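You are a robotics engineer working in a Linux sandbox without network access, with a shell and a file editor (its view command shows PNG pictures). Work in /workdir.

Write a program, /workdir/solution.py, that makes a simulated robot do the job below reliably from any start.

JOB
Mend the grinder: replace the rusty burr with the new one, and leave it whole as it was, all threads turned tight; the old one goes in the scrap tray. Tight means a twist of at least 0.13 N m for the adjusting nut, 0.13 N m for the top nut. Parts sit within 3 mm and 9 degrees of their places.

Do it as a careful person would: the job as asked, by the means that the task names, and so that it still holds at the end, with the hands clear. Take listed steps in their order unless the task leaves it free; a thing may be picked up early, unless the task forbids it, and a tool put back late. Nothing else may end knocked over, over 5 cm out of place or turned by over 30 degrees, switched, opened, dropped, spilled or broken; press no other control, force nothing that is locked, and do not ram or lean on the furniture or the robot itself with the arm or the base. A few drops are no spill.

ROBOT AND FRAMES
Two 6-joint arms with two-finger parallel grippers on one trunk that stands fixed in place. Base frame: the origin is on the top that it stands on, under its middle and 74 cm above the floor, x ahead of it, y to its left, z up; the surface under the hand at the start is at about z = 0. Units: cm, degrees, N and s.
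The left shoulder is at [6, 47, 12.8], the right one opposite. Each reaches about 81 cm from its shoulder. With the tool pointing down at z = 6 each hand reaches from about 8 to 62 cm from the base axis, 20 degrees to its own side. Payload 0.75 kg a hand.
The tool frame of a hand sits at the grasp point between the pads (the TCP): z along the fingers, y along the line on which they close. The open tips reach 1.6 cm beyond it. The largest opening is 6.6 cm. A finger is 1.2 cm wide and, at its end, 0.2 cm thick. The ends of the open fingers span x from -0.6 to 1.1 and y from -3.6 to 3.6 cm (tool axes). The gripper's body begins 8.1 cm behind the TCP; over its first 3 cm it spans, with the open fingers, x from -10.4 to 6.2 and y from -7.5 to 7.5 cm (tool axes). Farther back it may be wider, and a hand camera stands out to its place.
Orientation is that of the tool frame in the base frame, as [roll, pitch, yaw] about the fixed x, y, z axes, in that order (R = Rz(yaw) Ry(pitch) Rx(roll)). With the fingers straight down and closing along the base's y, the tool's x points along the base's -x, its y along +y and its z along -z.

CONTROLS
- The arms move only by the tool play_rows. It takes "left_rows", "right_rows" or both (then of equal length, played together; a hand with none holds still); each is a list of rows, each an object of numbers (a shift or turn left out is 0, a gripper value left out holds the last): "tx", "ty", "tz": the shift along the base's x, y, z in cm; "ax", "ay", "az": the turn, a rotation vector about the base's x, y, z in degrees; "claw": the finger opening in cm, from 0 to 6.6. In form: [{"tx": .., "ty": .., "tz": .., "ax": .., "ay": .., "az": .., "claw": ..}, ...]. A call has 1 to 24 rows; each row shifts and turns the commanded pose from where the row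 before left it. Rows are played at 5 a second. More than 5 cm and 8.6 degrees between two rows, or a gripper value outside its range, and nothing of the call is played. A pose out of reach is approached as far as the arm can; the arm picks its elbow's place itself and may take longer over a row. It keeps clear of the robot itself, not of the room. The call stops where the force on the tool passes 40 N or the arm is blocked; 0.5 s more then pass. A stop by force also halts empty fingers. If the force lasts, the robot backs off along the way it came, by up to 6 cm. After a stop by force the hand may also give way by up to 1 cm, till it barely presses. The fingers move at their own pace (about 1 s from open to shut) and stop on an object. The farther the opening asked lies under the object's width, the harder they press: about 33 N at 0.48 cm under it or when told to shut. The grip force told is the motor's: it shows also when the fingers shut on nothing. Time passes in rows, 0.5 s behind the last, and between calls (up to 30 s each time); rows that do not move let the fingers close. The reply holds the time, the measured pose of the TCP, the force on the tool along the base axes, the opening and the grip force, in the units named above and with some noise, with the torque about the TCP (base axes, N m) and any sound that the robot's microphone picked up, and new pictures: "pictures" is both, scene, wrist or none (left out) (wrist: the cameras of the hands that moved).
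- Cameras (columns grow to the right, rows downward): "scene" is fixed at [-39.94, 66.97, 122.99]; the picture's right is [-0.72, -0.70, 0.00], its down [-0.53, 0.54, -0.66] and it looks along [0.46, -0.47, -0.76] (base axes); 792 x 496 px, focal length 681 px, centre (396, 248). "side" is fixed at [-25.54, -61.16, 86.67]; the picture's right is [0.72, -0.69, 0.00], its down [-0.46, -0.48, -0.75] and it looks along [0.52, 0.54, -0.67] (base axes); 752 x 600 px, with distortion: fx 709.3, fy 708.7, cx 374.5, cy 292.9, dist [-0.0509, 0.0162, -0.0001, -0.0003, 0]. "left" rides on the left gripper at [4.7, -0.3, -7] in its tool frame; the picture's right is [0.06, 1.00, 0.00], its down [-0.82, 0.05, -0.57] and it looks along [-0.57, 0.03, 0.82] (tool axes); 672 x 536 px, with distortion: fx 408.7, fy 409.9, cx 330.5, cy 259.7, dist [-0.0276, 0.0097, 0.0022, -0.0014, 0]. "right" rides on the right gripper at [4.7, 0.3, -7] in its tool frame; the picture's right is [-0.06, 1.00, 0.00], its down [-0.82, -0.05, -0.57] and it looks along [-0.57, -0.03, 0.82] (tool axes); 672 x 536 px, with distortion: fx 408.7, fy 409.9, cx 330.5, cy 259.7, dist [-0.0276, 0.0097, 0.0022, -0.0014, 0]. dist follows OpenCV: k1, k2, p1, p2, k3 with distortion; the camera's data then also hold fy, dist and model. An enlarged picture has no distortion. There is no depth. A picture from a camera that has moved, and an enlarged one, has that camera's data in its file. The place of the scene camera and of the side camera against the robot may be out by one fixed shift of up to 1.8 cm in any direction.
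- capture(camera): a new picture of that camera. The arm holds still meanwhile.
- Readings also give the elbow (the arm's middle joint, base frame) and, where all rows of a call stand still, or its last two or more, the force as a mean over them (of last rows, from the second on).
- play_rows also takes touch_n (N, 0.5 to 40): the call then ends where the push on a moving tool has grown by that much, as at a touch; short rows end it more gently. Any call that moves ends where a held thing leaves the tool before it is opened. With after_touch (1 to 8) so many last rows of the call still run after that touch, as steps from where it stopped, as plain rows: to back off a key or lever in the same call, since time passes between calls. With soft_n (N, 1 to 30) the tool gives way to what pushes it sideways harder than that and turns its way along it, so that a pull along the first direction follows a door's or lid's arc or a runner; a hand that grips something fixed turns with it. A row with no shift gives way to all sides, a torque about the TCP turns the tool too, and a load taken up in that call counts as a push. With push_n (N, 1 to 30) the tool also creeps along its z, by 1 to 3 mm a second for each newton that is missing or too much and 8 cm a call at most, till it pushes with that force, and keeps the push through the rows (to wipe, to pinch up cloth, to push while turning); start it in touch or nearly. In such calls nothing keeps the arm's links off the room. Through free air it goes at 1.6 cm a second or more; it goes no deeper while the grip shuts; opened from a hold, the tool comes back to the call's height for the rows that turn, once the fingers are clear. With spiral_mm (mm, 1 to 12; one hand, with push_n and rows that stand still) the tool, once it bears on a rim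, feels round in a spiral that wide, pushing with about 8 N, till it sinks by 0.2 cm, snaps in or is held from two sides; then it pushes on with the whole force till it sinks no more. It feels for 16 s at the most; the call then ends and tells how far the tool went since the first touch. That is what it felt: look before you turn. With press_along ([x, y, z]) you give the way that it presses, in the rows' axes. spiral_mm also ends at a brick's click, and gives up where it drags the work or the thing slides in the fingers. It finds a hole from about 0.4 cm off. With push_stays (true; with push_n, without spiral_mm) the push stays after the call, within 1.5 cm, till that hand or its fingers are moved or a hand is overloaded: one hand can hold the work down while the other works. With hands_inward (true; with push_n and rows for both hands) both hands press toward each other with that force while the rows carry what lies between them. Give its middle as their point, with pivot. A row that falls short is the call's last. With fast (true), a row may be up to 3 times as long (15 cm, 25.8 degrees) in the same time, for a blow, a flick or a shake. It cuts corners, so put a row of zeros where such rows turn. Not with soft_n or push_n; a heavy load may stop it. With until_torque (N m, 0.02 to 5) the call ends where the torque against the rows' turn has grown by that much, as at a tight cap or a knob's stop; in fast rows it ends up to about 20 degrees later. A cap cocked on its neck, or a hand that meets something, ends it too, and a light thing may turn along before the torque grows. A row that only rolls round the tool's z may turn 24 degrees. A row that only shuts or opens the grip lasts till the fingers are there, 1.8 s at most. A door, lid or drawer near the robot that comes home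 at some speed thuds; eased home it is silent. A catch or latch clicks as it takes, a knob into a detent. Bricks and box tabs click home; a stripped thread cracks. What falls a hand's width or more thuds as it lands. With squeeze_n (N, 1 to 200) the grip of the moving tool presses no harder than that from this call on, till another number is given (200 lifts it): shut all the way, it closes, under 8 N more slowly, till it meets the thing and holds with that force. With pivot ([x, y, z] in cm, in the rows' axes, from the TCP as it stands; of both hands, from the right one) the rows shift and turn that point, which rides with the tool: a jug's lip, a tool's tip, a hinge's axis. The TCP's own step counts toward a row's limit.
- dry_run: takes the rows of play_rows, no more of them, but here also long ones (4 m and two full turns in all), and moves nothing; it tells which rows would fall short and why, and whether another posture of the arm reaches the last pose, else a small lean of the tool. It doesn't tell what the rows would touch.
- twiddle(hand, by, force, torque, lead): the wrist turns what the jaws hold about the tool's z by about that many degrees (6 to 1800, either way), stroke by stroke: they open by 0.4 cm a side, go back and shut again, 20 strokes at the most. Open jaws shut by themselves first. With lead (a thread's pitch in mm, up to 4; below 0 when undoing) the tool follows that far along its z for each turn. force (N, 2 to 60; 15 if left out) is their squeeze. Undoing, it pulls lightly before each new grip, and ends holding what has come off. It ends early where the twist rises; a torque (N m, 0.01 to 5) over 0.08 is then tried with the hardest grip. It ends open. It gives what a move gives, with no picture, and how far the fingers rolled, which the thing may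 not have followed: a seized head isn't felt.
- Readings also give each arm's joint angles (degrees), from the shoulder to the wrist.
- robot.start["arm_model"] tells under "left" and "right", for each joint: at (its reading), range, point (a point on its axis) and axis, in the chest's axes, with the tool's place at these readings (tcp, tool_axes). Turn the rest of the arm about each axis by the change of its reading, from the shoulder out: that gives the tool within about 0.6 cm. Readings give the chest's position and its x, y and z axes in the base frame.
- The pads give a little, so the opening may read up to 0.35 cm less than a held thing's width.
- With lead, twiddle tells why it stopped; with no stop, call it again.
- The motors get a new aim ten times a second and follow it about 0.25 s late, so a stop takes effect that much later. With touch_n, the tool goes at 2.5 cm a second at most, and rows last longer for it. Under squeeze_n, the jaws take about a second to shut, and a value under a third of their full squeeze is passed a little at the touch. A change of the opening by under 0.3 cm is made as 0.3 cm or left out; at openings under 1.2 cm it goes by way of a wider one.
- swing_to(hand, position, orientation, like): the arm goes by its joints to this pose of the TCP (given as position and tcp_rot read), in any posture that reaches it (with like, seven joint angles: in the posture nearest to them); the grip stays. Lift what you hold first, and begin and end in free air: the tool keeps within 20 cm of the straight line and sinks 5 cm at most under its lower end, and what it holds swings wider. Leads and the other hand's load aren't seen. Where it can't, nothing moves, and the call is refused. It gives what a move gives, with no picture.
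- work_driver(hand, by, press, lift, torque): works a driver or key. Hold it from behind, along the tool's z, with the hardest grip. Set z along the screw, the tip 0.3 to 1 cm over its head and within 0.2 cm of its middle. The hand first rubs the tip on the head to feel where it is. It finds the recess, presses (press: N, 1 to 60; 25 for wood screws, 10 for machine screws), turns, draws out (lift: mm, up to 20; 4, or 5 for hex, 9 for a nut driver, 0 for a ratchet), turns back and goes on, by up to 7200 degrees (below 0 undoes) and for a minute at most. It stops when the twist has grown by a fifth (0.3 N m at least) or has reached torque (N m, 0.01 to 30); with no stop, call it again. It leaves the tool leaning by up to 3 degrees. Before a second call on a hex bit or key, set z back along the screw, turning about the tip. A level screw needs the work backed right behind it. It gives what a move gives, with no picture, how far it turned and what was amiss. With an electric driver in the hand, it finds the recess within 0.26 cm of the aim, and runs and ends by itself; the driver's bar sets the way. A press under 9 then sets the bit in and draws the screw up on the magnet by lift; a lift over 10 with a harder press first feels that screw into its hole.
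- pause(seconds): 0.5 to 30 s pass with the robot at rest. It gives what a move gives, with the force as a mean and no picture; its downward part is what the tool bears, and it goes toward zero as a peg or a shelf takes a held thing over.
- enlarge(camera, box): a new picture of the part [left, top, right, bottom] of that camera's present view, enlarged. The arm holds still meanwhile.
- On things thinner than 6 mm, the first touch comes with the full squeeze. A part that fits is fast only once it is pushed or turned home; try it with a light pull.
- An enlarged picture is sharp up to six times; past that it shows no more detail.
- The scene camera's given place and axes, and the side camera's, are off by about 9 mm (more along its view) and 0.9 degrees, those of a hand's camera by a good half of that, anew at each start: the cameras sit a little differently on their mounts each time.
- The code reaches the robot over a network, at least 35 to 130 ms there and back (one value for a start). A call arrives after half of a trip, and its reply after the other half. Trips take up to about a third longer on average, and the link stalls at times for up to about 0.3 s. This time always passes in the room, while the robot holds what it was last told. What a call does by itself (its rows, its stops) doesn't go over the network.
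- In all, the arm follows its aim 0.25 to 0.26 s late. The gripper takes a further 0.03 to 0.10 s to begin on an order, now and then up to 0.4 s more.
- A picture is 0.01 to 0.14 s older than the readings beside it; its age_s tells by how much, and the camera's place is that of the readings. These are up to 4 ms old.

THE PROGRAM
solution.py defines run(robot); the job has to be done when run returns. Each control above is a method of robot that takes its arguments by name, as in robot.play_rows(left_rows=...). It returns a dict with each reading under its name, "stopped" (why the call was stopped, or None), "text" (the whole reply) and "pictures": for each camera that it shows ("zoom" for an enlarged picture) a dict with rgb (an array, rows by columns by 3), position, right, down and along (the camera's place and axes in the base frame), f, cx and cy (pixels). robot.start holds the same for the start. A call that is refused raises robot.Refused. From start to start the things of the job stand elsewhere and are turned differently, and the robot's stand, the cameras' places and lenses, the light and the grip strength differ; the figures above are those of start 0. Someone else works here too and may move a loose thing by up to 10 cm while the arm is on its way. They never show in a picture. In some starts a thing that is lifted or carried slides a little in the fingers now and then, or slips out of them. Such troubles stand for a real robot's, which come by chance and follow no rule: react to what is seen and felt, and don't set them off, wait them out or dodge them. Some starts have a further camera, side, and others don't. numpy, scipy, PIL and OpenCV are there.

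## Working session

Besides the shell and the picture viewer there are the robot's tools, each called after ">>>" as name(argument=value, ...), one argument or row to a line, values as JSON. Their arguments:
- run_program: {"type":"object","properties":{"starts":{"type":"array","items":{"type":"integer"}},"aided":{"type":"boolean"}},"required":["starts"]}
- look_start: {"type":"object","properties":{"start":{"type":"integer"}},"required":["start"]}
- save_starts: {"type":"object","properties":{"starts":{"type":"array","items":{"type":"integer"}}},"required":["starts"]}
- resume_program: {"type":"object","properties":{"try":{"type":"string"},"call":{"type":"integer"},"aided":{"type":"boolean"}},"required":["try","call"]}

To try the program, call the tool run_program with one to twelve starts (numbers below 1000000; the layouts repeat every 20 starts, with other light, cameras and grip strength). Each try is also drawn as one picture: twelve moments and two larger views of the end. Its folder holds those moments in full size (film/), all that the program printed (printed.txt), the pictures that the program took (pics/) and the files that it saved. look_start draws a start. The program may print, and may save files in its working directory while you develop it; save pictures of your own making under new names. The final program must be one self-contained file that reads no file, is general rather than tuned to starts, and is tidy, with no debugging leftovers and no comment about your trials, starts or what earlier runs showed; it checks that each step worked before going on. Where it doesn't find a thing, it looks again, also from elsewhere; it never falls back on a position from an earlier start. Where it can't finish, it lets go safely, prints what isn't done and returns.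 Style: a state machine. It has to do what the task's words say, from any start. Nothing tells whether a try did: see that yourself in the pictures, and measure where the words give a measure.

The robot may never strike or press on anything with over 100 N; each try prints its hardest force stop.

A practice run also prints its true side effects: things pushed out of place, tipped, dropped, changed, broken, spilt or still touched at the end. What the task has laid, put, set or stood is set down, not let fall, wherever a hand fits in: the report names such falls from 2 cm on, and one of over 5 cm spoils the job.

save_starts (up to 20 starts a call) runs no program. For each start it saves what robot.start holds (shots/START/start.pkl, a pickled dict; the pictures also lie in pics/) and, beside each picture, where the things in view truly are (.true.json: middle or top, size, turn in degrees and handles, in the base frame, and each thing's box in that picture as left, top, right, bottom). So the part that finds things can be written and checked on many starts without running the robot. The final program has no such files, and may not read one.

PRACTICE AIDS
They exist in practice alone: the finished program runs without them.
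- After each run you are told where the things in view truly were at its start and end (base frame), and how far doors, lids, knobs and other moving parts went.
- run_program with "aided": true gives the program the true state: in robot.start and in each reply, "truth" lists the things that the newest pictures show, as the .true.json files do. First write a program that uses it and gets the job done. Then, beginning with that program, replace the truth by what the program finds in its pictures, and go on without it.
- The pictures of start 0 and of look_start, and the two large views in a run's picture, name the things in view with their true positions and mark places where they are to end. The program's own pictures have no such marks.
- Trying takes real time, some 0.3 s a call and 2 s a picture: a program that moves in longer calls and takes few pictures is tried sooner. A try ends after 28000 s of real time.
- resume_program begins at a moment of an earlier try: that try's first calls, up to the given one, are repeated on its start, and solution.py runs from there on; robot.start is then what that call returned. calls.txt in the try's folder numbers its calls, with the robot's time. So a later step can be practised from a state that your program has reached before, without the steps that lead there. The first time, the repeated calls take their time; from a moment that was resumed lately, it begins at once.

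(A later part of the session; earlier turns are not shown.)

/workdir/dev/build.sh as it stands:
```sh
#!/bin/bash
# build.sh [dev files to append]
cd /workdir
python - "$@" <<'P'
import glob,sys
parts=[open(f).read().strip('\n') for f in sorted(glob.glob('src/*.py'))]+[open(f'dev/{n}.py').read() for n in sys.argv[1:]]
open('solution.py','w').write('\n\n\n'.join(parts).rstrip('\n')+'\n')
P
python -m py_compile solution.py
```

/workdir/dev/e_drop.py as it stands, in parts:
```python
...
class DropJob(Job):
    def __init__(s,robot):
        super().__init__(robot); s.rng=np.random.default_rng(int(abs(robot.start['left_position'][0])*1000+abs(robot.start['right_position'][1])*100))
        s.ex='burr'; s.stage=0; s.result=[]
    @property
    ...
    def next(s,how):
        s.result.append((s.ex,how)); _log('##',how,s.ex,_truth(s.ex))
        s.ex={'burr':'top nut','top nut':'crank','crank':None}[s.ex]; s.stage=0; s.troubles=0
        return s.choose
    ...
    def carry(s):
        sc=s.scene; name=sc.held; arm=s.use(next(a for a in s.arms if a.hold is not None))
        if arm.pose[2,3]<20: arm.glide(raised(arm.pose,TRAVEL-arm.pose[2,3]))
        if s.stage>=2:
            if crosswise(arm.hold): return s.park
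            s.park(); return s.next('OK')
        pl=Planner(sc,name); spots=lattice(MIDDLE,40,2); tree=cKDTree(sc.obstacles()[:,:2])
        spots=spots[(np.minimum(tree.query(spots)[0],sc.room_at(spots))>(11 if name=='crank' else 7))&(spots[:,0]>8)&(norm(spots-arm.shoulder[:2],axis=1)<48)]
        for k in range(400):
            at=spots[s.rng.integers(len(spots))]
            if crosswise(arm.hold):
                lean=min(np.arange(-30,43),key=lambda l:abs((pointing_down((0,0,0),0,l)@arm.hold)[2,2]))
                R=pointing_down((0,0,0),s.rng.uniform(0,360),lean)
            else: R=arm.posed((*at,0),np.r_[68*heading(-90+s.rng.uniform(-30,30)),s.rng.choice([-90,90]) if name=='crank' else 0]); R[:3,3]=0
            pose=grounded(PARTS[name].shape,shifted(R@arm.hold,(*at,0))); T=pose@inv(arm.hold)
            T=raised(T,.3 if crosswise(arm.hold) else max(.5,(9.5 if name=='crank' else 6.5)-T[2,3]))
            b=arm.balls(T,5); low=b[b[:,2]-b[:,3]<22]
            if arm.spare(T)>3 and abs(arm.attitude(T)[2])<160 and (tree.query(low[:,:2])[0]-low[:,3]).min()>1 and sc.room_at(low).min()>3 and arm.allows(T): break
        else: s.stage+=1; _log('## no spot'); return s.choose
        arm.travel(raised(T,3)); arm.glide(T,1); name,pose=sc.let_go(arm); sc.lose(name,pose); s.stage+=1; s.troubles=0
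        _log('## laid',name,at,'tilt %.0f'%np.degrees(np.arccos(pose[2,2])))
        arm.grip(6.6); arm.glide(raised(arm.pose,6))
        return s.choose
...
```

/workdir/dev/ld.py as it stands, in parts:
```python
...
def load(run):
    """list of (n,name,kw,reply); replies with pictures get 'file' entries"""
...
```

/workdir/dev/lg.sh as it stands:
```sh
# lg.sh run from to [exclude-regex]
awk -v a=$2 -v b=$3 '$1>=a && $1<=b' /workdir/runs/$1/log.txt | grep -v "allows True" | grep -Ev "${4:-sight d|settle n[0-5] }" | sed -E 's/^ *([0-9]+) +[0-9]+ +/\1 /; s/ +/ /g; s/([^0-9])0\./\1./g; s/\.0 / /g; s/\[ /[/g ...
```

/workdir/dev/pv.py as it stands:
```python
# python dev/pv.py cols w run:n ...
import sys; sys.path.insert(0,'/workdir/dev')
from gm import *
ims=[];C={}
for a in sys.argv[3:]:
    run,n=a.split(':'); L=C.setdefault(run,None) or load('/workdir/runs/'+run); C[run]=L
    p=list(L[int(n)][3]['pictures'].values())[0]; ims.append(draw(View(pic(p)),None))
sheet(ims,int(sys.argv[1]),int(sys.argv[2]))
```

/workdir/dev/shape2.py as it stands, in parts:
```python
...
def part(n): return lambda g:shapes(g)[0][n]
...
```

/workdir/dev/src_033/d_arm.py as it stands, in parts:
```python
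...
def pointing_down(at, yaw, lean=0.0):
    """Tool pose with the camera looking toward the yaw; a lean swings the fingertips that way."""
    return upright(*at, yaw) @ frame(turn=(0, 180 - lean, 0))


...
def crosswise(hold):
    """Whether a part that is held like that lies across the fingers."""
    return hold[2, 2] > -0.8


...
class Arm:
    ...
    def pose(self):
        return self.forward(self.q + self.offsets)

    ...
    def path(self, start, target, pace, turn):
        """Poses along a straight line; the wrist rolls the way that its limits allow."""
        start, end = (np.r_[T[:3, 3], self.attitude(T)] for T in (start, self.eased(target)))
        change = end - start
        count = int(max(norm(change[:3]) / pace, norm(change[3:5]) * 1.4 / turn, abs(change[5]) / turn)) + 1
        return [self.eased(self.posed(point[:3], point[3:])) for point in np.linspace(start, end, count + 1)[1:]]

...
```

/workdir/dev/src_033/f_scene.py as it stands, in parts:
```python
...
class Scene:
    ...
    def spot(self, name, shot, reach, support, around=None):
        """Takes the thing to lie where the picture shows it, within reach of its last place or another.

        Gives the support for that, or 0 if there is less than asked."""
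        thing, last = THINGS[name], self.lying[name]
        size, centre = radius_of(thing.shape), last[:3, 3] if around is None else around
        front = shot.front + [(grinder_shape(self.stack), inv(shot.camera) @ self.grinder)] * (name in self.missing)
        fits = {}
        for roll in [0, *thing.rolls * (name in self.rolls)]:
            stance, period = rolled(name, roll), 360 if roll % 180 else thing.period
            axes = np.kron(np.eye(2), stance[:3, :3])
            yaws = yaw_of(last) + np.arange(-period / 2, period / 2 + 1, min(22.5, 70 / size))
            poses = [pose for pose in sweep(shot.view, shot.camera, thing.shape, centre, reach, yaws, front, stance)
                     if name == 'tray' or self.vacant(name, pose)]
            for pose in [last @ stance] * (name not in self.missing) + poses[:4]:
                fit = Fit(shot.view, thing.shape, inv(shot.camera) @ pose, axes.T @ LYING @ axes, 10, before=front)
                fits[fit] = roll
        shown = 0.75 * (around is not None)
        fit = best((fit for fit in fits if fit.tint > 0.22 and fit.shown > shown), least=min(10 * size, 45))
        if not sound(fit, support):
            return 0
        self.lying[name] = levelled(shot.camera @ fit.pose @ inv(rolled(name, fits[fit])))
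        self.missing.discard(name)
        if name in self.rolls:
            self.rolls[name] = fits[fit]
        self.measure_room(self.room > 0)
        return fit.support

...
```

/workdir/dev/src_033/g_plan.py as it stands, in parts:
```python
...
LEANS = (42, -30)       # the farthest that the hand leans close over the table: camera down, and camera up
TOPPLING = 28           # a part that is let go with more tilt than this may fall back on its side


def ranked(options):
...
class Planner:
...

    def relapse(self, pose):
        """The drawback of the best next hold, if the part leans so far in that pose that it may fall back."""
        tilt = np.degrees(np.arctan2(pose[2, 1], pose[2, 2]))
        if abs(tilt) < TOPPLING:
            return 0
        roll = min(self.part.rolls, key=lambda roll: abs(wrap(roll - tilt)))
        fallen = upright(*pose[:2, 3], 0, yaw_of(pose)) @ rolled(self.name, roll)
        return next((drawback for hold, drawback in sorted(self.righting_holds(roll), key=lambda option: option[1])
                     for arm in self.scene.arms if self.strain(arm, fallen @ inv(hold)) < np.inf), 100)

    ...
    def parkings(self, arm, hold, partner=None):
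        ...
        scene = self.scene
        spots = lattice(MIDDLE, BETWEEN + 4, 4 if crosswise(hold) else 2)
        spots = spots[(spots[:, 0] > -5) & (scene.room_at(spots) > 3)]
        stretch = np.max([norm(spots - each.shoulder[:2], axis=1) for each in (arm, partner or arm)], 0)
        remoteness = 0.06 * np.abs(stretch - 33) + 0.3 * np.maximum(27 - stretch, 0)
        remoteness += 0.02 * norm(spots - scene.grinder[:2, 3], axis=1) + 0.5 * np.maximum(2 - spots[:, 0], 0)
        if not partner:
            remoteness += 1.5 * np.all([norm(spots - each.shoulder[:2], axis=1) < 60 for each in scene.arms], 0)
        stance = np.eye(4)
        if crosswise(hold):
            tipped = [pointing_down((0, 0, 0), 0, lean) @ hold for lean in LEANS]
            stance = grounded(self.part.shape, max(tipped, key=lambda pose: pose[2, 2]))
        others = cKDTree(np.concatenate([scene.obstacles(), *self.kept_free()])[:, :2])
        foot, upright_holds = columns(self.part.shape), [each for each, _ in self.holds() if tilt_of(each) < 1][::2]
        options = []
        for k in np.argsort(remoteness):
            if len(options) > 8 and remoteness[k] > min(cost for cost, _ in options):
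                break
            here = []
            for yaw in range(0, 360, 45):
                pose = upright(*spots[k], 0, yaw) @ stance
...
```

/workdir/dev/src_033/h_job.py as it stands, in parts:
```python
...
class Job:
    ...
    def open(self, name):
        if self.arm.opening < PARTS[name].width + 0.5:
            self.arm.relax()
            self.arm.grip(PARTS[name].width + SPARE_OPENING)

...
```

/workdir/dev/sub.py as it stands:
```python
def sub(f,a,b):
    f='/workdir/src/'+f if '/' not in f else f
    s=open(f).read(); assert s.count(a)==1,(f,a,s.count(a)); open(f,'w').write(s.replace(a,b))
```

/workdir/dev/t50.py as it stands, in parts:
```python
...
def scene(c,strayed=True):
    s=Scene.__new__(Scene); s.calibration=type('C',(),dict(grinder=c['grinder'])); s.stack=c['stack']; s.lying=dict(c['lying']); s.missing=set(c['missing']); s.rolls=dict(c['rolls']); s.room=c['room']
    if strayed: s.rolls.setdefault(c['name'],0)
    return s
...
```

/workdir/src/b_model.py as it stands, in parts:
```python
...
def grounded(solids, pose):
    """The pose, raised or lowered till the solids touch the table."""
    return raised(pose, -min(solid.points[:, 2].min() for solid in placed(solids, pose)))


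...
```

```bash
cd /workdir; python - <<'E'
import sys; sys.path.insert(0,'dev')
from sub import sub
sub('f_scene.py',"""                fits[fit] = roll
""","""                fit.support -= 0.08 * (name not in self.missing and roll != self.rolls.get(name, 0))
                fits[fit] = roll
""")
sub('f_scene.py',"""        Gives the support for that, or 0 if there is less than asked.\"\"\"""","""        Gives the support for that, or 0 if there is less than asked. It takes more for a thing to have rolled over.\"\"\"""")
sub('g_plan.py',"""TOPPLING = 28           # a part that is let go with more tilt than this may fall back on its side
""","""TOPPLING = 28           # a part that is let go with more tilt than this may fall back on its side
HOPELESS = 50           # and with more than this it will
""")
sub('g_plan.py',"""            tipped = [pointing_down((0, 0, 0), 0, lean) @ hold for lean in LEANS]
            stance = grounded(self.part.shape, max(tipped, key=lambda pose: pose[2, 2]))
""","""            stance = self.tipped_up(hold)
""")
sub('g_plan.py',"""        stance = np.eye(4)
        if crosswise(hold):
            stance = self.tipped_up(hold)
""","""        stance = self.tipped_up(hold) if crosswise(hold) else np.eye(4)
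""")
sub('g_plan.py',"""    def relapse(self, pose):""","""    def tipped_up(self, hold):
        \"\"\"How a part that is held crosswise is put down: as upright as can be, or flat if it would not stand.\"\"\"
        poses = [pointing_down((0, 0, 0), 0, lean) @ hold for lean in np.linspace(*LEANS, 25)]
        steepest, flattest = max(poses, key=lambda pose: pose[2, 2]), min(poses, key=lambda pose: abs(pose[2, 2]))
        return grounded(self.part.shape, steepest if steepest[2, 2] > np.cos(np.radians(HOPELESS)) else flattest)

    def relapse(self, pose):""")
E
grep -n "def crosswise" -A6 src/*.py; grep -n "def tilt_of" -A4 src/a_geom.py; grep -n "def pointing_down" -A8 src/a_geom.py; python dev/t50.py 'top nut' 033_start818 033_start811 033_start809 033_start800 | grep -E "XX| of " | cut -c1-60;  python dev/t50.py 'crank' 033_start818 033_start811 | cut -c1-120; python dev/t50.py 'burr' 033_start818 033_start811 033_start809 | cut -c1-120
```

```text
src/d_arm.py:25:def crosswise(hold):
src/d_arm.py-26-    """Whether a part that is held like that lies across the fingers."""
src/d_arm.py-27-    return hold[2, 2] > -0.8
src/d_arm.py-28-
src/d_arm.py-29-
src/d_arm.py-30-def row_of(step):
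src/d_arm.py-31-    return dict(zip(('tx', 'ty', 'tz', 'ax', 'ay', 'az'), step.tolist()))
58:def tilt_of(T):
59-    return np.degrees(np.arccos(np.clip(abs(T[2, 2]), 0, 1)))
60-
61-
62-def wrap(angle, period=360.0):
818 308 T 180 -> 0 XX h15 f409 0 0.70/46 z0.3 | 90 0.49/47 z
818 362 T 180 -> None XX h10 f409 0 0.49/68 z0.6 | 90 0.40/7
818 405 T 180 -> 0 XX h12 f409 0 0.78/63 z1.0 | 90 0.32/65 z
818 439 T 180 -> 0 XX h16 f409 0 0.81/48 z0.9 | 90 0.41/49 z
818 445 T 180 -> 0 XX h11 f409 0 0.61/64 z0.7 | 90 0.39/68 z
818 793 T 162 -> 0 XX h17 f409 0 0.90/41 z0.3 | 90 0.52/44 z
818 837 T 162 -> None XX h39 f845 0 0.32/38 z0.0 | 90 0.49/3
818 948 T 162 -> 90 XX h12 f409 0 0.46/57 z0.0 | 90 0.75/59 
818 1000 T 162 -> None XX h39 f840 0 0.37/38 z-0.0 | 90 0.46
9 of 56
0 of 0
818 47 T 0 -> 0    h15 f409 0 0.97/120 z-0.2 | 98 0.25/100 z-0.0
818 52 T 0 -> 0    h12 f409 0 0.95/147 z-0.2 | 98 0.23/60 z-0.2
818 73 T 99 -> 98    h42 f874 0 0.51/97 z0.0 | 98 0.79/62 z-0.0
818 78 T 99 -> 98    h8 f409 0 0.27/102 z0.0 | 98 0.63/139 z0.1
818 85 T 99 -> 98    h5 f409 0 0.18/108 z0.0 | 98 0.59/148 z0.1
818 103 T 99 -> 98    h42 f895 0 0.34/100 z0.0 | 98 0.81/63 z-0.1
818 108 T 99 -> 98    h15 f409 0 0.15/117 z-0.3 | 98 0.89/86 z0.0
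818 117 T 99 -> 98    h12 f409 0 0.24/121 z0.2 | 98 0.90/107 z-0.0
818 145 T 0 -> 0    h38 f822 0 0.98/97 z0.1 | 98 0.41/78 z0.0
818 150 T 0 -> 0    h15 f409 0 0.95/117 z0.0 | 98 0.32/65 z0.0
818 157 T 0 -> 0    h12 f409 0 0.89/146 z0.0 | 98 0.24/106 z0.0
818 180 T 0 -> 0    h14 f409 0 0.97/130 z0.0 | 98 0.17/108 z0.0
811 44 T 0 -> 0    h14 f409 0 0.96/140 z-0.1 | 98 0.23/116 z0.0
811 49 T 0 -> 0    h11 f409 0 0.95/167 z-0.1 | 98 0.24/136 z-0.2
811 66 T 99 -> 98    h41 f853 0 0.46/96 z-0.0 | 98 0.74/64 z-0.0
811 71 T 99 -> 98    h14 f409 0 0.25/144 z-0.2 | 98 0.71/95 z0.1
811 78 T 99 -> 98    h11 f409 0 0.18/154 z0.3 | 98 0.60/126 z0.1
811 100 T 99 -> 98    h41 f922 0 0.41/99 z-0.0 | 98 0.87/80 z0.0
811 105 T 99 -> 98    h14 f409 0 0.20/145 z0.1 | 98 0.94/94 z0.1
811 110 T 99 -> 98    h11 f409 0 0.17/175 z-0.0 | 98 0.65/128 z0.1
811 139 T 0 -> 0    h38 f781 0 0.98/96 z0.1 | 98 0.53/63 z-0.0
811 144 T 0 -> 0    h14 f409 0 0.95/133 z-0.1 | 98 0.20/112 z0.1
811 151 T 0 -> 0    h11 f409 0 0.79/166 z-0.1 | 98 0.21/91 z-0.1
811 180 T 0 -> 0    h13 f409 0 0.97/147 z-0.1 | 98 0.24/119 z-0.1
809 44 T 0 -> 0    h14 f409 0 0.97/134 z0.2 | 98 0.26/108 z-0.0
809 53 T 0 -> 0    h12 f409 0 0.94/159 z0.2 | 98 0.31/114 z0.2
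809 86 T 0 -> 0    h13 f409 0 0.96/139 z-0.1 | 98 0.24/113 z-0.1
0 of 27Traceback (most recent call last):
  File "/workdir/dev/t50.py", line 39, in <module>
    print(bad,'of',n); sheet(ims,9,170,asp=1)
                       ~~~~~^^^^^^^^^^^^^^^^^
  File "<string>", line 17, in sheet
    return _nx.concatenate(arrs, 0, dtype=dtype, casting=casting)
           ~~~~~~~~~~~~~~~^^^^^^^^^^^^^^^^^^^^^^^^^^^^^^^^^^^^^^^
ValueError: need at least one array to concatenate
```

```bash
cd /workdir; W=170 bash dev/lg.sh 033_start818 666 760 | head -50; echo; W=170 bash dev/lg.sh 033_start802 285 390 | head -40
```

```text
666 close w2.57 g33 F[2.8 -1.8 -.1] roll 54 
667 hold d[. . -. -. . .] on [-14.51 -18.92 4.93] y60 t.5 T[[16.0, 24.1] z2.5 y24 t164] 
667 -- pick_up left grinder [31.07 5.42 255.64] T[[30.6, 5.4] z y-104 t0] 
668 == park top nut
671 hold d[. . -. -. . .] on [-12.69 -10.4 5.8] y-75 t71.3 T[[23.7, 19.1] z4 y-167 t94] 
679 creep False to 1.35 [.09 .99 .41] Fz -0 0 1 2 -0 3 11 Fxy [-4. 3.2] 
684 creep to 3.78 [.06 .06 .67] Fz -3 -3 -3 Fxy [-.3 -.7] 
684 -- park left grinder [31.07 5.42 255.64] T[[30.6, 5.4] z y-104 t0] 
684 == search crank
689 spot top nut r4 1 roll 90 [24.22 19.18 -.03] y2 t d[-.22 1.06 -.03 -178.] T[[23.8, 19.0] z-.2 y-177 t90] 1.00/38
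689 -- search left grinder [31.07 5.42 255.64] T[[30.6, 5.4] z y-104 t0] 
689 == pick_up top nut
694 spot top nut r2 .9782608695652174 roll 90 [24.27 19.32 -.17] y3 t d[.05 .15 -.14 .33] T[[23.8, 19.0] z-.2 y-177 t90] .98/46
699 creep to 1.34 [.05 .11 .74] Fz 1 2 1 2 Fxy [.9 -.6] 
700 spot top nut r2 .9242424242424242 roll 90 [24.3 19.36 -.11] y2 t d[.04 .04 .06 -.19] T[[23.8, 19.0] z-.2 y-177 t90] .92/66
704 close w2.36 g33 F[2.2 -3.5 -.4] roll 148 
705 hold d[-. -. . -. . .] on [-12.92 -10.42 3.96] y107 t90 T[[23.8, 19.2] z2.6 y-180 t89] 
705 -- pick_up left grinder [31.07 5.42 255.64] T[[30.6, 5.4] z y-104 t0] 
706 == park top nut
709 hold d[-. -. . -. . .] on [-.39 -23.96 5.53] y13 t60.3 T[[6.7, 11.5] z4.5 y23 t59] 
717 creep False to .76 [.03 .9 .27] Fz 0 -1 1 -0 1 1 6 Fxy [1.5 .2] 
722 creep to 3.73 [.1 .16 .77] Fz -2 -2 -3 Fxy [.1 .7] 
722 -- park left grinder [31.07 5.42 255.64] T[[30.6, 5.4] z y-104 t0] 
722 == search crank
727 spot top nut r4 .7631578947368421 roll 90 [3.52 12.06 -.02] y-80 t d[-.04 -4.38 -.02 10.32] T[[3.7, 11.9] z-.4 y152 t162] .76/38
727 -- search left grinder [31.07 5.42 255.64] T[[30.6, 5.4] z y-104 t0] 
727 == pick_up top nut
730 allows False [3.17 12. 2.19] 
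736 spot top nut r2 .6935483870967742 roll 180 [4.07 12.27 .11] y-80 t d[-.11 .58 .12 .26] T[[3.7, 11.9] z-.4 y152 t162] .69/62
736 -- pick_up left grinder [31.07 5.42 255.64] T[[30.6, 5.4] z y-104 t0] 
736 == pick_up top nut
742 spot top nut r2 .6285714285714286 roll 180 [4. 12.3 -.08] y-81 t d[-.05 -.06 -.18 -1.47] T[[3.7, 11.9] z-.4 y152 t162] .63/70
748 creep to 1.46 [.1 .06 .4] Fz 2 2 1 3 Fxy [-.4 -.8] 
749 spot top nut r2 .5909090909090909 roll 90 [4.19 12.08 -.01] y11 t d[.25 .16 .07 92.18] T[[3.7, 11.9] z-.4 y152 t162] .59/66
749 -- pick_up left Trouble('the top nut has moved') grinder [31.07 5.42 255.64] T[[30.6, 5.4] z y-104 t0] 
749 == recover crank

289 ## laid top nut [16. 10.] tilt 69
291 == search crank
296 spot top nut r4 0 roll 0 [17.18 8.84 .] y-132 t d[. -. . -.] T[[5.4, 35.2] z-.2 y-64 t90] -
297 spot top nut r4 0 roll 0 [17.18 8.84 .] y-132 t d[. -. . -.] T[[5.4, 35.2] z-.2 y-64 t90] -
298 spot top nut r4 0 roll 0 [17.18 8.84 .] y-132 t d[. -. . -.] T[[5.4, 35.2] z-.2 y-64 t90] -
299 spot top nut r4 0 roll 0 [17.18 8.84 .] y-132 t d[. -. . -.] T[[5.4, 35.2] z-.2 y-64 t90] -
300 spot top nut r4 0 roll 0 [17.18 8.84 .] y-132 t d[. -. . -.] T[[5.4, 35.2] z-.2 y-64 t90] -
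305 spot top nut r4 0 roll 0 [17.18 8.84 .] y-132 t d[. -. . -.] T[[5.4, 35.2] z-.2 y-64 t90] -
306 spot top nut r4 0 roll 0 [17.18 8.84 .] y-132 t d[. -. . -.] T[[5.4, 35.2] z-.2 y-64 t90] -
310 spot top nut r4 0 roll 0 [17.18 8.84 .] y-132 t d[. -. . -.] T[[5.4, 35.2] z-.2 y-64 t90] -
311 spot top nut r4 0 roll 0 [17.18 8.84 .] y-132 t d[. -. . -.] T[[5.4, 35.2] z-.2 y-64 t90] -
312 spot top nut r4 0 roll 0 [17.18 8.84 .] y-132 t d[. -. . -.] T[[5.4, 35.2] z-.2 y-64 t90] -
313 spot top nut r4 0 roll 0 [17.18 8.84 .] y-132 t d[. -. . -.] T[[5.4, 35.2] z-.2 y-64 t90] -
318 spot top nut r4 0 roll 0 [17.18 8.84 .] y-132 t d[. -. . -.] T[[5.4, 35.2] z-.2 y-64 t90] -
319 spot top nut r4 0 roll 0 [17.18 8.84 .] y-132 t d[. -. . -.] T[[5.4, 35.2] z-.2 y-64 t90] -
324 spot top nut r4 0 roll 0 [17.18 8.84 .] y-132 t d[. -. . -.] T[[5.4, 35.2] z-.2 y-64 t90] -
325 spot top nut r4 0 roll 0 [17.18 8.84 .] y-132 t d[. -. . -.] T[[5.4, 35.2] z-.2 y-64 t90] -
329 spot top nut r4 0 roll 0 [17.18 8.84 .] y-132 t d[. -. . -.] T[[5.4, 35.2] z-.2 y-64 t90] -
334 spot top nut r4 0 roll 0 [17.18 8.84 .] y-132 t d[. -. . -.] T[[5.4, 35.2] z-.2 y-64 t90] -
339 spot top nut r4 0 roll 0 [17.18 8.84 .] y-132 t d[. -. . -.] T[[5.4, 35.2] z-.2 y-64 t90] -
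347 spot top nut r4 0 roll 0 [17.18 8.84 .] y-132 t d[. -. . -.] T[[5.4, 35.2] z-.2 y-64 t90] -
352 spot top nut r4 0 roll 0 [17.18 8.84 .] y-132 t d[. -. . -.] T[[5.4, 35.2] z-.2 y-64 t90] -
356 spot top nut r4 0 roll 0 [17.18 8.84 .] y-132 t d[. -. . -.] T[[5.4, 35.2] z-.2 y-64 t90] -
363 spot top nut r4 0 roll 0 [17.18 8.84 .] y-132 t d[. -. . -.] T[[5.4, 35.2] z-.2 y-64 t90] -
364 spot top nut r4 0 roll 0 [17.18 8.84 .] y-132 t d[. -. . -.] T[[5.4, 35.2] z-.2 y-64 t90] -
372 spot top nut r4 0 roll 0 [17.18 8.84 .] y-132 t d[. -. . -.] T[[5.4, 35.2] z-.2 y-64 t90] -
384 spot top nut r4 0 roll 0 [17.18 8.84 .] y-132 t d[. -. . -.] T[[5.4, 35.2] z-.2 y-64 t90] -
384 -- search right Trouble('the top nut is nowhere to be seen') grinder [30.94 10.39 258.12] T[[30.7, 10.4] z y-102 t0] 
384 == recover crank
386 -- recover right grinder [30.94 10.39 258.12] T[[30.7, 10.4] z y-102 t0] 
386 == take_stock crank
```

```bash
cd /workdir; python - <<'E'
s=open('dev/e_drop.py').read()
s=s.replace("s.ex='burr'; s.stage=0","s.ex='top nut'; s.todo=['top nut','top nut','crank']; s.stage=0")
s=s.replace("s.ex={'burr':'top nut','top nut':'crank','crank':None}[s.ex];","s.todo=[n for n in s.todo if how=='OK' or n!=s.ex]; s.ex=s.todo.pop(0) if s.todo else None; s.scene.mishaps.clear();")
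s=s.replace("(11 if name=='crank' else 7)","(8 if name=='crank' else 7)")
s=s.replace("(9.5 if name=='crank' else 6.5)","(9.5 if name=='crank' else 6)")
open('dev/e_drop.py','w').write(s)
E
bash dev/build.sh rec trace e_drop
```

```text
(no output)
```

>>> run_program(
  starts=[818,802,803,805,809,811,813,816],
  aided=true,
)

```text
start 818: the program ran to its end; ended at 726 s after 407 calls; force stops 0; side effects: none; picture: runs/034_start818/film.png
truly, at the start (base frame, cm): grinder middle [30.6, 5.4, 9.3], turned -104.0 degrees; burr middle [9.9, -9.3, 1.8], turned 111.0 degrees; hopper cover middle [30.8, 5.3, 12.2], turned -104.0 degrees; locking collar middle [30.8, 5.3, 15.5], turned -104.0 degrees; grinder crank middle [29.8, 1.2, 17.9], turned -104.0 degrees; adjusting nut middle [30.8, 5.3, 14.6], turned -104.0 degrees; top nut middle [30.8, 5.3, 18.4], turned -104.0 degrees; boxmill scrap top [23.6, -13.8, 0.4], turned -1.0 degrees; scrap tray middle [23.6, -13.8, 1.1], turned -1.0 degrees; leaflet middle [54.9, 37.3, 13.3], turned -93.0 degrees
truly, at the end (base frame, cm): grinder middle [30.6, 5.4, 9.3], turned -104.0 degrees; burr middle [9.9, -9.3, 1.8], turned 111.0 degrees; hopper cover middle [30.8, 5.3, 12.2], turned -104.0 degrees; locking collar middle [30.8, 5.4, 15.6], turned -104.0 degrees; grinder crank middle [15.8, 11.3, 2.0], turned -89.0 degrees; adjusting nut middle [30.8, 5.3, 14.6], turned -104.0 degrees; top nut middle [-11.4, 33.9, 1.3], turned -10.0 degrees; boxmill scrap top [23.6, -13.8, 0.4], turned -1.0 degrees; scrap tray middle [23.6, -13.8, 1.1], turned -1.0 degrees; leaflet middle [54.9, 37.3, 13.3], turned -93.0 degrees
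Trouble: the top nut is nowhere to be seen.
[('top nut', 'FAILED'), ('crank', 'OK')]

start 802: the program ran to its end; ended at 1359 s after 892 calls; force stops 0; side effects: none; picture: runs/034_start802/film.png
truly, at the start (base frame, cm): grinder middle [30.6, 10.3, 9.3], turned -103.0 degrees; burr middle [20.3, -1.6, 1.8], turned -170.0 degrees; hopper cover middle [30.9, 10.2, 12.2], turned -103.0 degrees; locking collar middle [30.9, 10.2, 15.5], turned -103.0 degrees; grinder crank middle [30.0, 6.1, 17.9], turned -103.0 degrees; adjusting nut middle [30.9, 10.2, 14.6], turned -103.0 degrees; top nut middle [30.9, 10.2, 18.4], turned -103.0 degrees; boxmill scrap top [33.5, -12.2, 0.4], turned -135.0 degrees; scrap tray middle [33.5, -12.2, 1.1], turned -135.0 degrees; leaflet middle [58.4, 19.9, 13.3], turned -96.0 degrees
truly, at the end (base frame, cm): grinder middle [30.6, 10.3, 9.3], turned -103.0 degrees; burr middle [20.3, -1.6, 1.8], turned -170.0 degrees; hopper cover middle [30.9, 10.2, 12.2], turned -103.0 degrees; locking collar middle [30.9, 10.2, 15.6], turned -103.0 degrees; grinder crank middle [41.1, 34.8, 2.0], turned 45.0 degrees; adjusting nut middle [30.9, 10.2, 14.6], turned -103.0 degrees; top nut middle [32.0, 25.9, 1.0], turned -35.0 degrees; boxmill scrap top [33.5, -12.2, 0.4], turned -135.0 degrees; leaflet middle [58.4, 19.9, 13.3], turned -96.0 degrees; scrap tray middle [33.5, -12.2, 1.1], turned -135.0 degrees
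Trouble: the top nut has moved.
[('top nut', 'OK'), ('top nut', 'OK'), ('top nut', 'OK'), ('crank', 'OK')]

start 803: the program ran to its end; ended at 1636 s after 992 calls; force stops 0; side effects: none; picture: runs/034_start803/film.png
truly, at the start (base frame, cm): grinder middle [27.2, 11.2, 9.3], turned -105.0 degrees; burr middle [12.9, -10.0, 1.8], turned -121.0 degrees; hopper cover middle [27.5, 11.1, 12.2], turned -105.0 degrees; locking collar middle [27.5, 11.1, 15.5], turned -105.0 degrees; grinder crank middle [26.4, 7.0, 17.9], turned -105.0 degrees; adjusting nut middle [27.5, 11.1, 14.6], turned -105.0 degrees; top nut middle [27.5, 11.1, 18.4], turned -105.0 degrees; boxmill scrap top [30.6, -9.0, 0.4], turned -120.0 degrees; leaflet middle [53.7, 23.5, 13.3], turned -108.0 degrees; scrap tray middle [30.6, -9.0, 1.1], turned -120.0 degrees
truly, at the end (base frame, cm): grinder middle [27.2, 11.2, 9.3], turned -105.0 degrees; burr middle [12.9, -10.0, 1.8], turned -121.0 degrees; hopper cover middle [27.5, 11.1, 12.2], turned -105.0 degrees; locking collar middle [27.5, 11.2, 15.6], turned -104.0 degrees; grinder crank middle [37.9, 34.0, 1.1], turned -120.0 degrees; adjusting nut middle [27.5, 11.1, 14.6], turned -105.0 degrees; top nut middle [12.3, 14.2, 1.0], turned -112.0 degrees; boxmill scrap top [30.6, -9.0, 0.4], turned -120.0 degrees; scrap tray middle [30.6, -9.0, 1.1], turned -120.0 degrees; leaflet middle [53.7, 23.5, 13.3], turned -108.0 degrees
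Trouble: the top nut has moved.
Trouble: the left arm did not get through (stopped in row 6 (left hand): the held thing left the tool; the commanded pose is now the measured one).
Trouble: the top nut is not where it was.
Trouble: the left arm did not get through (out of reach).
Trouble: the left arm did not get through (stopped in row 5 (left hand): the held thing left the tool; the commanded pose is now the measured one).
Trouble: the crank is nowhere to be seen.
[('top nut', 'OK'), ('top nut', 'OK'), ('top nut', 'OK'), ('crank', 'FAILED')]

start 805: the program ran to its end; ended at 1127 s after 737 calls; force stops 1, the hardest at 40 N; side effects: none; picture: runs/034_start805/film.png
truly, at the start (base frame, cm): grinder middle [21.6, 11.5, 9.3], turned -104.0 degrees; burr middle [17.2, -12.3, 1.8], turned 40.0 degrees; hopper cover middle [21.9, 11.5, 12.2], turned -104.0 degrees; locking collar middle [21.9, 11.5, 15.5], turned -104.0 degrees; grinder crank middle [20.9, 7.4, 17.9], turned -104.0 degrees; adjusting nut middle [21.9, 11.5, 14.6], turned -104.0 degrees; top nut middle [21.9, 11.5, 18.4], turned -104.0 degrees; boxmill scrap top [27.9, -11.3, 0.4], turned -88.0 degrees; leaflet middle [52.0, 25.3, 13.3], turned -98.0 degrees
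truly, at the end (base frame, cm): grinder middle [21.7, 11.6, 9.3], turned -104.0 degrees; burr middle [17.2, -12.3, 1.8], turned 40.0 degrees; hopper cover middle [22.0, 11.5, 12.2], turned -104.0 degrees; locking collar middle [22.0, 11.6, 15.6], turned -103.0 degrees; grinder crank middle [13.1, -5.1, 2.0], turned -135.0 degrees; adjusting nut middle [22.0, 11.5, 14.6], turned -104.0 degrees; top nut middle [5.8, 13.9, 1.0], turned 40.0 degrees; boxmill scrap top [27.9, -11.3, 0.4], turned -88.0 degrees; scrap tray middle [27.9, -11.3, 1.1], turned -88.0 degrees; leaflet middle [52.0, 25.3, 13.3], turned -98.0 degrees
Trouble: the left arm did not get through (stopped in row 1 (left hand): the force on the tool passed its limit at 40 N (the readings are from after the stop); the commanded pose is now the measured one).
[('top nut', 'OK'), ('top nut', 'OK'), ('top nut', 'OK'), ('crank', 'OK')]

start 809: the program ran to its end; ended at 314 s after 264 calls; force stops 0; side effects: none; picture: runs/034_start809/film.png
truly, at the start (base frame, cm): grinder middle [18.9, 16.6, 9.3], turned -135.0 degrees; burr middle [30.0, -8.0, 1.8], turned 172.0 degrees; hopper cover middle [19.1, 16.4, 12.2], turned -135.0 degrees; locking collar middle [19.1, 16.4, 15.5], turned -135.0 degrees; grinder crank middle [16.1, 13.3, 17.9], turned -135.0 degrees; adjusting nut middle [19.1, 16.4, 14.6], turned -135.0 degrees; top nut middle [19.1, 16.4, 18.4], turned -135.0 degrees; boxmill scrap top [25.0, -20.0, 0.4], turned -90.0 degrees; leaflet middle [46.0, 25.9, 13.3], turned -97.0 degrees; scrap tray middle [25.0, -20.0, 1.1], turned -90.0 degrees
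truly, at the end (base frame, cm): grinder middle [18.9, 16.5, 9.3], turned -135.0 degrees; burr middle [30.0, -8.0, 1.8], turned 172.0 degrees; hopper cover middle [19.1, 16.4, 12.2], turned -135.0 degrees; locking collar middle [19.1, 16.4, 15.6], turned -134.0 degrees; grinder crank middle [13.9, -4.3, 2.0], turned -89.0 degrees; adjusting nut middle [19.1, 16.4, 14.6], turned -134.0 degrees; top nut middle [28.0, 30.1, 1.0], turned -96.0 degrees; boxmill scrap top [25.0, -20.0, 0.4], turned -90.0 degrees; scrap tray middle [25.0, -20.0, 1.1], turned -90.0 degrees; leaflet middle [46.0, 25.9, 13.3], turned -97.0 degrees
[('top nut', 'OK'), ('top nut', 'OK'), ('top nut', 'OK'), ('crank', 'OK')]

start 811: the program ran to its end; ended at 964 s after 509 calls; force stops 0; side effects: none; picture: runs/034_start811/film.png
truly, at the start (base frame, cm): grinder middle [24.7, 8.1, 9.3], turned -119.0 degrees; burr middle [9.6, -7.2, 1.8], turned 134.0 degrees; hopper cover middle [24.9, 8.0, 12.2], turned -119.0 degrees; locking collar middle [24.9, 8.0, 15.5], turned -119.0 degrees; grinder crank middle [22.9, 4.3, 17.9], turned -119.0 degrees; adjusting nut middle [24.9, 8.0, 14.6], turned -119.0 degrees; top nut middle [24.9, 8.0, 18.4], turned -119.0 degrees; boxmill scrap top [30.0, -20.0, 0.4], turned -90.0 degrees; scrap tray middle [30.0, -20.0, 1.1], turned -90.0 degrees
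truly, at the end (base frame, cm): grinder middle [24.7, 8.1, 9.3], turned -119.0 degrees; burr middle [9.6, -7.2, 1.8], turned 134.0 degrees; hopper cover middle [24.9, 8.0, 12.2], turned -119.0 degrees; locking collar middle [24.9, 8.0, 15.6], turned -119.0 degrees; grinder crank middle [40.5, 20.9, 1.1], turned 166.0 degrees; adjusting nut middle [24.9, 8.0, 14.6], turned -119.0 degrees; top nut middle [22.3, 50.5, 1.3], turned 61.0 degrees; boxmill scrap top [30.0, -20.0, 0.4], turned -90.0 degrees; scrap tray middle [30.0, -20.0, 1.1], turned -90.0 degrees
Trouble: the top nut is nowhere to be seen.
Trouble: the crank is nowhere to be seen.
[('top nut', 'OK'), ('top nut', 'FAILED'), ('crank', 'FAILED')]

start 813: the program ran to its end; ended at 351 s after 295 calls; force stops 0; side effects: none; picture: runs/034_start813/film.png
truly, at the start (base frame, cm): grinder middle [13.7, -11.7, 9.3], turned -82.0 degrees; burr middle [39.1, -13.9, 1.8], turned 168.0 degrees; hopper cover middle [14.0, -11.7, 12.2], turned -82.0 degrees; locking collar middle [14.0, -11.7, 15.5], turned -82.0 degrees; grinder crank middle [14.6, -15.9, 17.9], turned -82.0 degrees; adjusting nut middle [14.0, -11.7, 14.6], turned -82.0 degrees; top nut middle [14.0, -11.7, 18.4], turned -82.0 degrees; boxmill scrap top [29.1, -27.0, 0.4], turned -88.0 degrees; scrap tray middle [29.1, -27.0, 1.1], turned -88.0 degrees; leaflet middle [51.7, 21.3, 13.3], turned -78.0 degrees
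truly, at the end (base frame, cm): grinder middle [13.7, -11.7, 9.3], turned -82.0 degrees; burr middle [39.1, -13.9, 1.8], turned 168.0 degrees; hopper cover middle [14.0, -11.7, 12.2], turned -82.0 degrees; locking collar middle [14.0, -11.7, 15.6], turned -81.0 degrees; grinder crank middle [14.2, 8.3, 2.0], turned 89.0 degrees; adjusting nut middle [14.0, -11.7, 14.6], turned -82.0 degrees; top nut middle [42.0, -34.3, 1.0], turned -67.0 degrees; boxmill scrap top [29.1, -27.0, 0.4], turned -88.0 degrees; scrap tray middle [29.1, -27.0, 1.1], turned -88.0 degrees; leaflet middle [51.7, 21.3, 13.3], turned -78.0 degrees
[('top nut', 'OK'), ('top nut', 'OK'), ('top nut', 'OK'), ('crank', 'OK')]

start 816: the program ran to its end; ended at 1176 s after 726 calls; force stops 0; side effects: none; picture: runs/034_start816/film.png
truly, at the start (base frame, cm): grinder middle [17.4, 5.0, 9.3], turned -145.0 degrees; burr middle [14.6, -17.8, 1.8], turned 127.0 degrees; hopper cover middle [17.6, 4.7, 12.2], turned -145.0 degrees; locking collar middle [17.6, 4.7, 15.5], turned -145.0 degrees; grinder crank middle [14.1, 2.3, 17.9], turned -145.0 degrees; adjusting nut middle [17.6, 4.7, 14.6], turned -145.0 degrees; top nut middle [17.6, 4.7, 18.4], turned -145.0 degrees; boxmill scrap top [30.0, -20.0, 0.4], turned -90.0 degrees; scrap tray middle [30.0, -20.0, 1.1], turned -90.0 degrees; leaflet middle [59.3, 26.5, 13.3], turned -89.0 degrees
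truly, at the end (base frame, cm): grinder middle [17.4, 5.0, 9.3], turned -145.0 degrees; burr middle [14.6, -17.8, 1.8], turned 127.0 degrees; hopper cover middle [17.6, 4.7, 12.2], turned -145.0 degrees; locking collar middle [17.6, 4.7, 15.6], turned -145.0 degrees; grinder crank middle [39.3, 32.7, 2.0], turned -45.0 degrees; adjusting nut middle [17.6, 4.7, 14.6], turned -145.0 degrees; top nut middle [5.9, 15.7, 1.0], turned 115.0 degrees; boxmill scrap top [30.0, -20.0, 0.4], turned -90.0 degrees; leaflet middle [59.3, 26.5, 13.3], turned -89.0 degrees; scrap tray middle [30.0, -20.0, 1.1], turned -90.0 degrees
Trouble: the left arm did not get through (out of reach).
[('top nut', 'OK'), ('top nut', 'OK'), ('top nut', 'OK'), ('crank', 'OK')]
```

```bash
cd /workdir; for s in 803 811; do echo == $s; grep -E "##|Trouble" runs/034_start$s/log.txt | cut -c1-110; done; n=$(grep "## laid crank" runs/034_start811/log.txt | tail -1 | awk '{print $1}'); W=140 bash dev/lg.sh 034_start811 $n $((n+40)); grep -E "Trouble" runs/034_start805/log.txt runs/034_start816/log.txt | cut -c1-110
```

```text
== 803
 141  213 ## laid top nut [38. 40.] tilt 68
 175  278 ## laid top nut [18. 32.] tilt 90
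 194  307 -- pick_up left Trouble('the top nut has moved') grinder [ 27.35  11.49 256.32] T[[27.2, 11.2] z0.0 
 248  383 -- park left Trouble('the left arm did not get through (stopped in row 6 (left hand): the held thing
 303  476 -- pick_up left Trouble('the top nut is not where it was') grinder [ 27.36  11.48 256.48] T[[27.2, 1
 458  745 ## OK top nut T[[12.3, 13.9] z0.0 y71.0 t0]
 480  767 ## laid top nut [10. 12.] tilt 68
 497  796 -- pick_up left Trouble('the left arm did not get through (out of reach)') grinder [ 27.41  11.51 25
 585  914 ## laid top nut [34. 26.] tilt 67
 707 1109 ## OK top nut T[[12.2, 14.0] z0.0 y-121.0 t0]
 731 1135 ## laid top nut [36. 32.] tilt 67
 761 1188 ## laid top nut [30. 36.] tilt 90
 852 1328 ## OK top nut T[[12.3, 14.2] z0.0 y-112.0 t0]
 889 1358 ## laid crank [38. 36.] tilt 71
 982 1614 -- search right Trouble('the crank is nowhere to be seen') grinder [ 27.33  11.48 256.36] T[[27.2, 1
 992 1636 ## FAILED crank T[[37.9, 34.0] z-2.3 y-120.0 t145]
== 811
 128  203 ## laid top nut [32. 20.] tilt 68
 156  264 ## laid top nut [38. 24.] tilt 90
 242  399 ## OK top nut T[[10.0, 13.8] z0.0 y122.0 t0]
 268  425 ## laid top nut [10. 10.] tilt 69
 359  637 -- search right Trouble('the top nut is nowhere to be seen') grinder [ 24.79   8.   241.31] T[[24.7,
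 368  654 ## FAILED top nut T[[22.3, 50.5] z-0.5 y61.0 t90]
 406  687 ## laid crank [42. 24.] tilt 69
 499  942 -- search right Trouble('the crank is nowhere to be seen') grinder [ 24.86   7.97 241.38] T[[24.7, 8
 509  964 ## FAILED crank T[[40.5, 20.9] z-2.3 y166.0 t145]
406 ## laid crank [42. 24.] tilt 69
408 == search collar
413 spot crank r11 0 roll 0 [43.47 23.55 .] y-112 t d[. -. . -.] T[[40.5, 20.9] z-2.3 y166 t145] .32/158
414 spot crank r11 0 roll 0 [43.47 23.55 .] y-112 t d[. -. . -.] T[[40.5, 20.9] z-2.3 y166 t145] .34/149
419 spot crank r11 0 roll 0 [43.47 23.55 .] y-112 t d[. -. . -.] T[[40.5, 20.9] z-2.3 y166 t145] .36/158
420 spot crank r11 0 roll 0 [43.47 23.55 .] y-112 t d[. -. . -.] T[[40.5, 20.9] z-2.3 y166 t145] .40/63
421 spot crank r11 0 roll 0 [43.47 23.55 .] y-112 t d[. -. . -.] T[[40.5, 20.9] z-2.3 y166 t145] .09/82
425 spot crank r11 0 roll 0 [43.47 23.55 .] y-112 t d[. -. . -.] T[[40.5, 20.9] z-2.3 y166 t145] .32/72
430 spot crank r11 0 roll 0 [43.47 23.55 .] y-112 t d[. -. . -.] T[[40.5, 20.9] z-2.3 y166 t145] .35/137
431 spot crank r11 0 roll 0 [43.47 23.55 .] y-112 t d[. -. . -.] T[[40.5, 20.9] z-2.3 y166 t145] .34/86
436 spot crank r11 0 roll 0 [43.47 23.55 .] y-112 t d[. -. . -.] T[[40.5, 20.9] z-2.3 y166 t145] .38/141
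437 spot crank r11 0 roll 0 [43.47 23.55 .] y-112 t d[. -. . -.] T[[40.5, 20.9] z-2.3 y166 t145] .35/78
441 spot crank r11 0 roll 0 [43.47 23.55 .] y-112 t d[. -. . -.] T[[40.5, 20.9] z-2.3 y166 t145] .32/142
runs/034_start805/log.txt: 241  405 -- pick_up left Trouble('the left arm did not get through (stopped in row 
```

```bash
cd /workdir; W=100 bash dev/lg.sh 034_start803 889 905 | head -6; python dev/pv.py 3 520 034_start811:413 034_start811:419 034_start803:896;  W=200 bash dev/lg.sh 034_start805 222 245; W=200 bash dev/lg.sh 034_start803 485 498
```

```text
889 ## laid crank [38. 36.] tilt 71
891 == search collar
896 spot crank r11 0 roll 0 [39.49 36.31 .] y-90 t d[. . . .] T[[37.9, 34.0] z-2.3 y-120 t145] .44/1
897 spot crank r11 0 roll 0 [39.49 36.31 .] y-90 t d[. . . .] T[[37.9, 34.0] z-2.3 y-120 t145] .36/7
902 spot crank r11 0 roll 0 [39.49 36.31 .] y-90 t d[. . . .] T[[37.9, 34.0] z-2.3 y-120 t145] .36/1
903 spot crank r11 0 roll 0 [39.49 36.31 .] y-90 t d[. . . .] T[[37.9, 34.0] z-2.3 y-120 t145] .35/4
227 creep to 1.30 [.06 .05 .39] Fz 2 2 2 2 Fxy [.4 -.7] 
228 spot top nut r2 .8636363636363636 roll 90 [8.46 20.17 -.26] y134 t d[.04 -.03 .11 -.1] T[[8.3, 20.4] z-.3 y-46 t90] .86/66
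241 settle n13 [.19 .23 .74] 
241 -- pick_up left Trouble('the left arm did not get through (stopped in row 1 (left hand): the force on the tool passed its limit at 40 N (the readings are from after the stop); the commanded pose i
241 == recover crank
487 spot top nut r4 .925 roll 90 [4.5 18. -.08] y-15 t d[-1.26 9.05 -.08 -40.67] T[[4.7, 18.2] z-.5 y-17 t90] .93/40
487 -- search left grinder [27.41 11.51 256.36] T[[27.2, 11.2] z y-105 t0] 
487 == pick_up top nut
492 spot top nut r2 .9795918367346939 roll 90 [4.38 17.93 -.28] y-16 t d[-.1 -.1 -.2 -1.32] T[[4.7, 18.2] z-.5 y-17 t90] .98/49
497 creep RAISED to 1.83 [.16 .49 .79] Fz 1 2 0 2 Fxy [.2 2.7] 
497 -- pick_up left Trouble('the left arm did not get through (out of reach)') grinder [27.41 11.51 256.36] T[[27.2, 11.2] z y-105 t0] 
497 == recover crank
```

View /workdir/v/a.jpg

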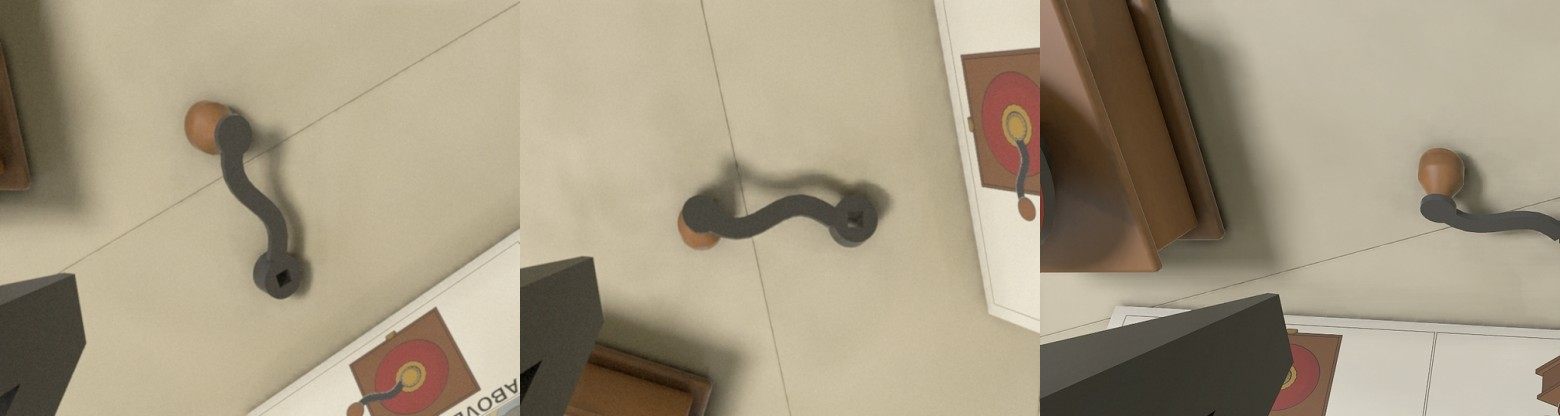

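```bash
cd /workdir; sed -n 1,24p src/d_arm.py; sed -n '/# ---- moving/,$p' src/d_arm.py | head -230; grep -n "# ----" src/d_arm.py
```

```text
# ---------------------------------------------------------------- an arm

JOINTS = [0, 1, 3, 4, 5, 6]
BAND = np.array([0.2, 0.6, 0.3, 0.3, 0.25, 0.25])       # how far a joint trails its aim before it moves
LEAVE = np.array([0.03, 0.05, 0.05, 0.5, 0.4, 0.4])     # joint errors not worth chasing
PADS = np.array([0.25, 0, 1.1])                         # where the fingertips bear on a part, in the tool's frame
TIPS = 1.6                                              # how far the fingertips reach beyond the TCP
TRAVEL = 26.0                                           # height of the TCP on its way from place to place
FOREARM_BALLS = 7


class Trouble(Exception):
    """A step did not go as it should."""


def pointing_down(at, yaw, lean=0.0):
    """Tool pose with the camera looking toward the yaw; a lean swings the fingertips that way."""
    return upright(*at, yaw) @ frame(turn=(0, 180 - lean, 0))


def facing(tool):
    return bearing(-tool[:2, 0])


1:# ---------------------------------------------------------------- an arm
```

```bash
cd /workdir; python - <<'E'
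import sys; sys.path.insert(0,'dev')
from ld import *
L=load('/workdir/runs/034_start805')
for n in range(226,243):
    r=L[n][3]; print(n,L[n][1],r.get('left_position'),r.get('left_wrist_force'),[round(v,2) for v in list((L[n][2].get('left_rows') or [{}])[0].values())[:3]])
E
```

```text
226 play_rows [8.51, 20.71, 2.61] [0.3, -0.5, 1.9] [-0.19, 0.0, -0.54]
227 play_rows [8.71, 20.71, 2.04] [0.4, -0.7, 2.2] [0.26, 0.04, -0.54]
228 capture None None []
229 play_rows [8.8, 20.62, 1.89] [-1.6, 2.0, 6.5] [-0.0, 0.03, -0.28]
230 play_rows [8.81, 20.61, 1.87] [1.2, 3.8, 12.8] [-0.29, 0.13, -0.21]
231 play_rows [8.81, 20.57, 1.87] [-0.4, 6.1, 17.0] [-0.12, 0.13, -0.17]
232 play_rows [8.83, 20.59, 1.84] [0.8, 6.5, 22.7] [-0.13, 0.15, -0.16]
233 play_rows [8.84, 20.59, 1.79] [-0.4, 8.5, 27.7] [-0.15, 0.17, -0.15]
234 play_rows [8.84, 20.59, 1.79] [-0.1, 4.3, 29.2] [-0.01, 0.18, -0.08]
235 play_rows [8.84, 20.58, 1.8] [1.1, 2.7, 27.1] [-0.19, 0.16, -0.07]
236 play_rows [8.78, 20.6, 1.88] [4.6, -3.4, 22.6] [-0.19, 0.17, -0.08]
237 play_rows [8.76, 20.57, 1.92] [3.4, 3.2, 28.7] [-0.18, 0.13, -0.17]
238 play_rows [8.74, 20.55, 1.93] [2.9, 0.2, 31.8] [-0.08, 0.18, -0.19]
239 play_rows [8.76, 20.6, 1.91] [2.9, -0.2, 36.4] [-0.14, 0.22, -0.21]
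240 play_rows [8.77, 20.6, 1.91] [2.9, 1.8, 38.6] [-0.12, 0.14, -0.18]
241 play_rows [8.75, 20.59, 1.92] [0.4, -0.7, 0.0] [-0.12, 0.15, -0.19]
242 swing_to [8.76, 20.6, 1.91] [0.7, 1.0, 3.5] []
```

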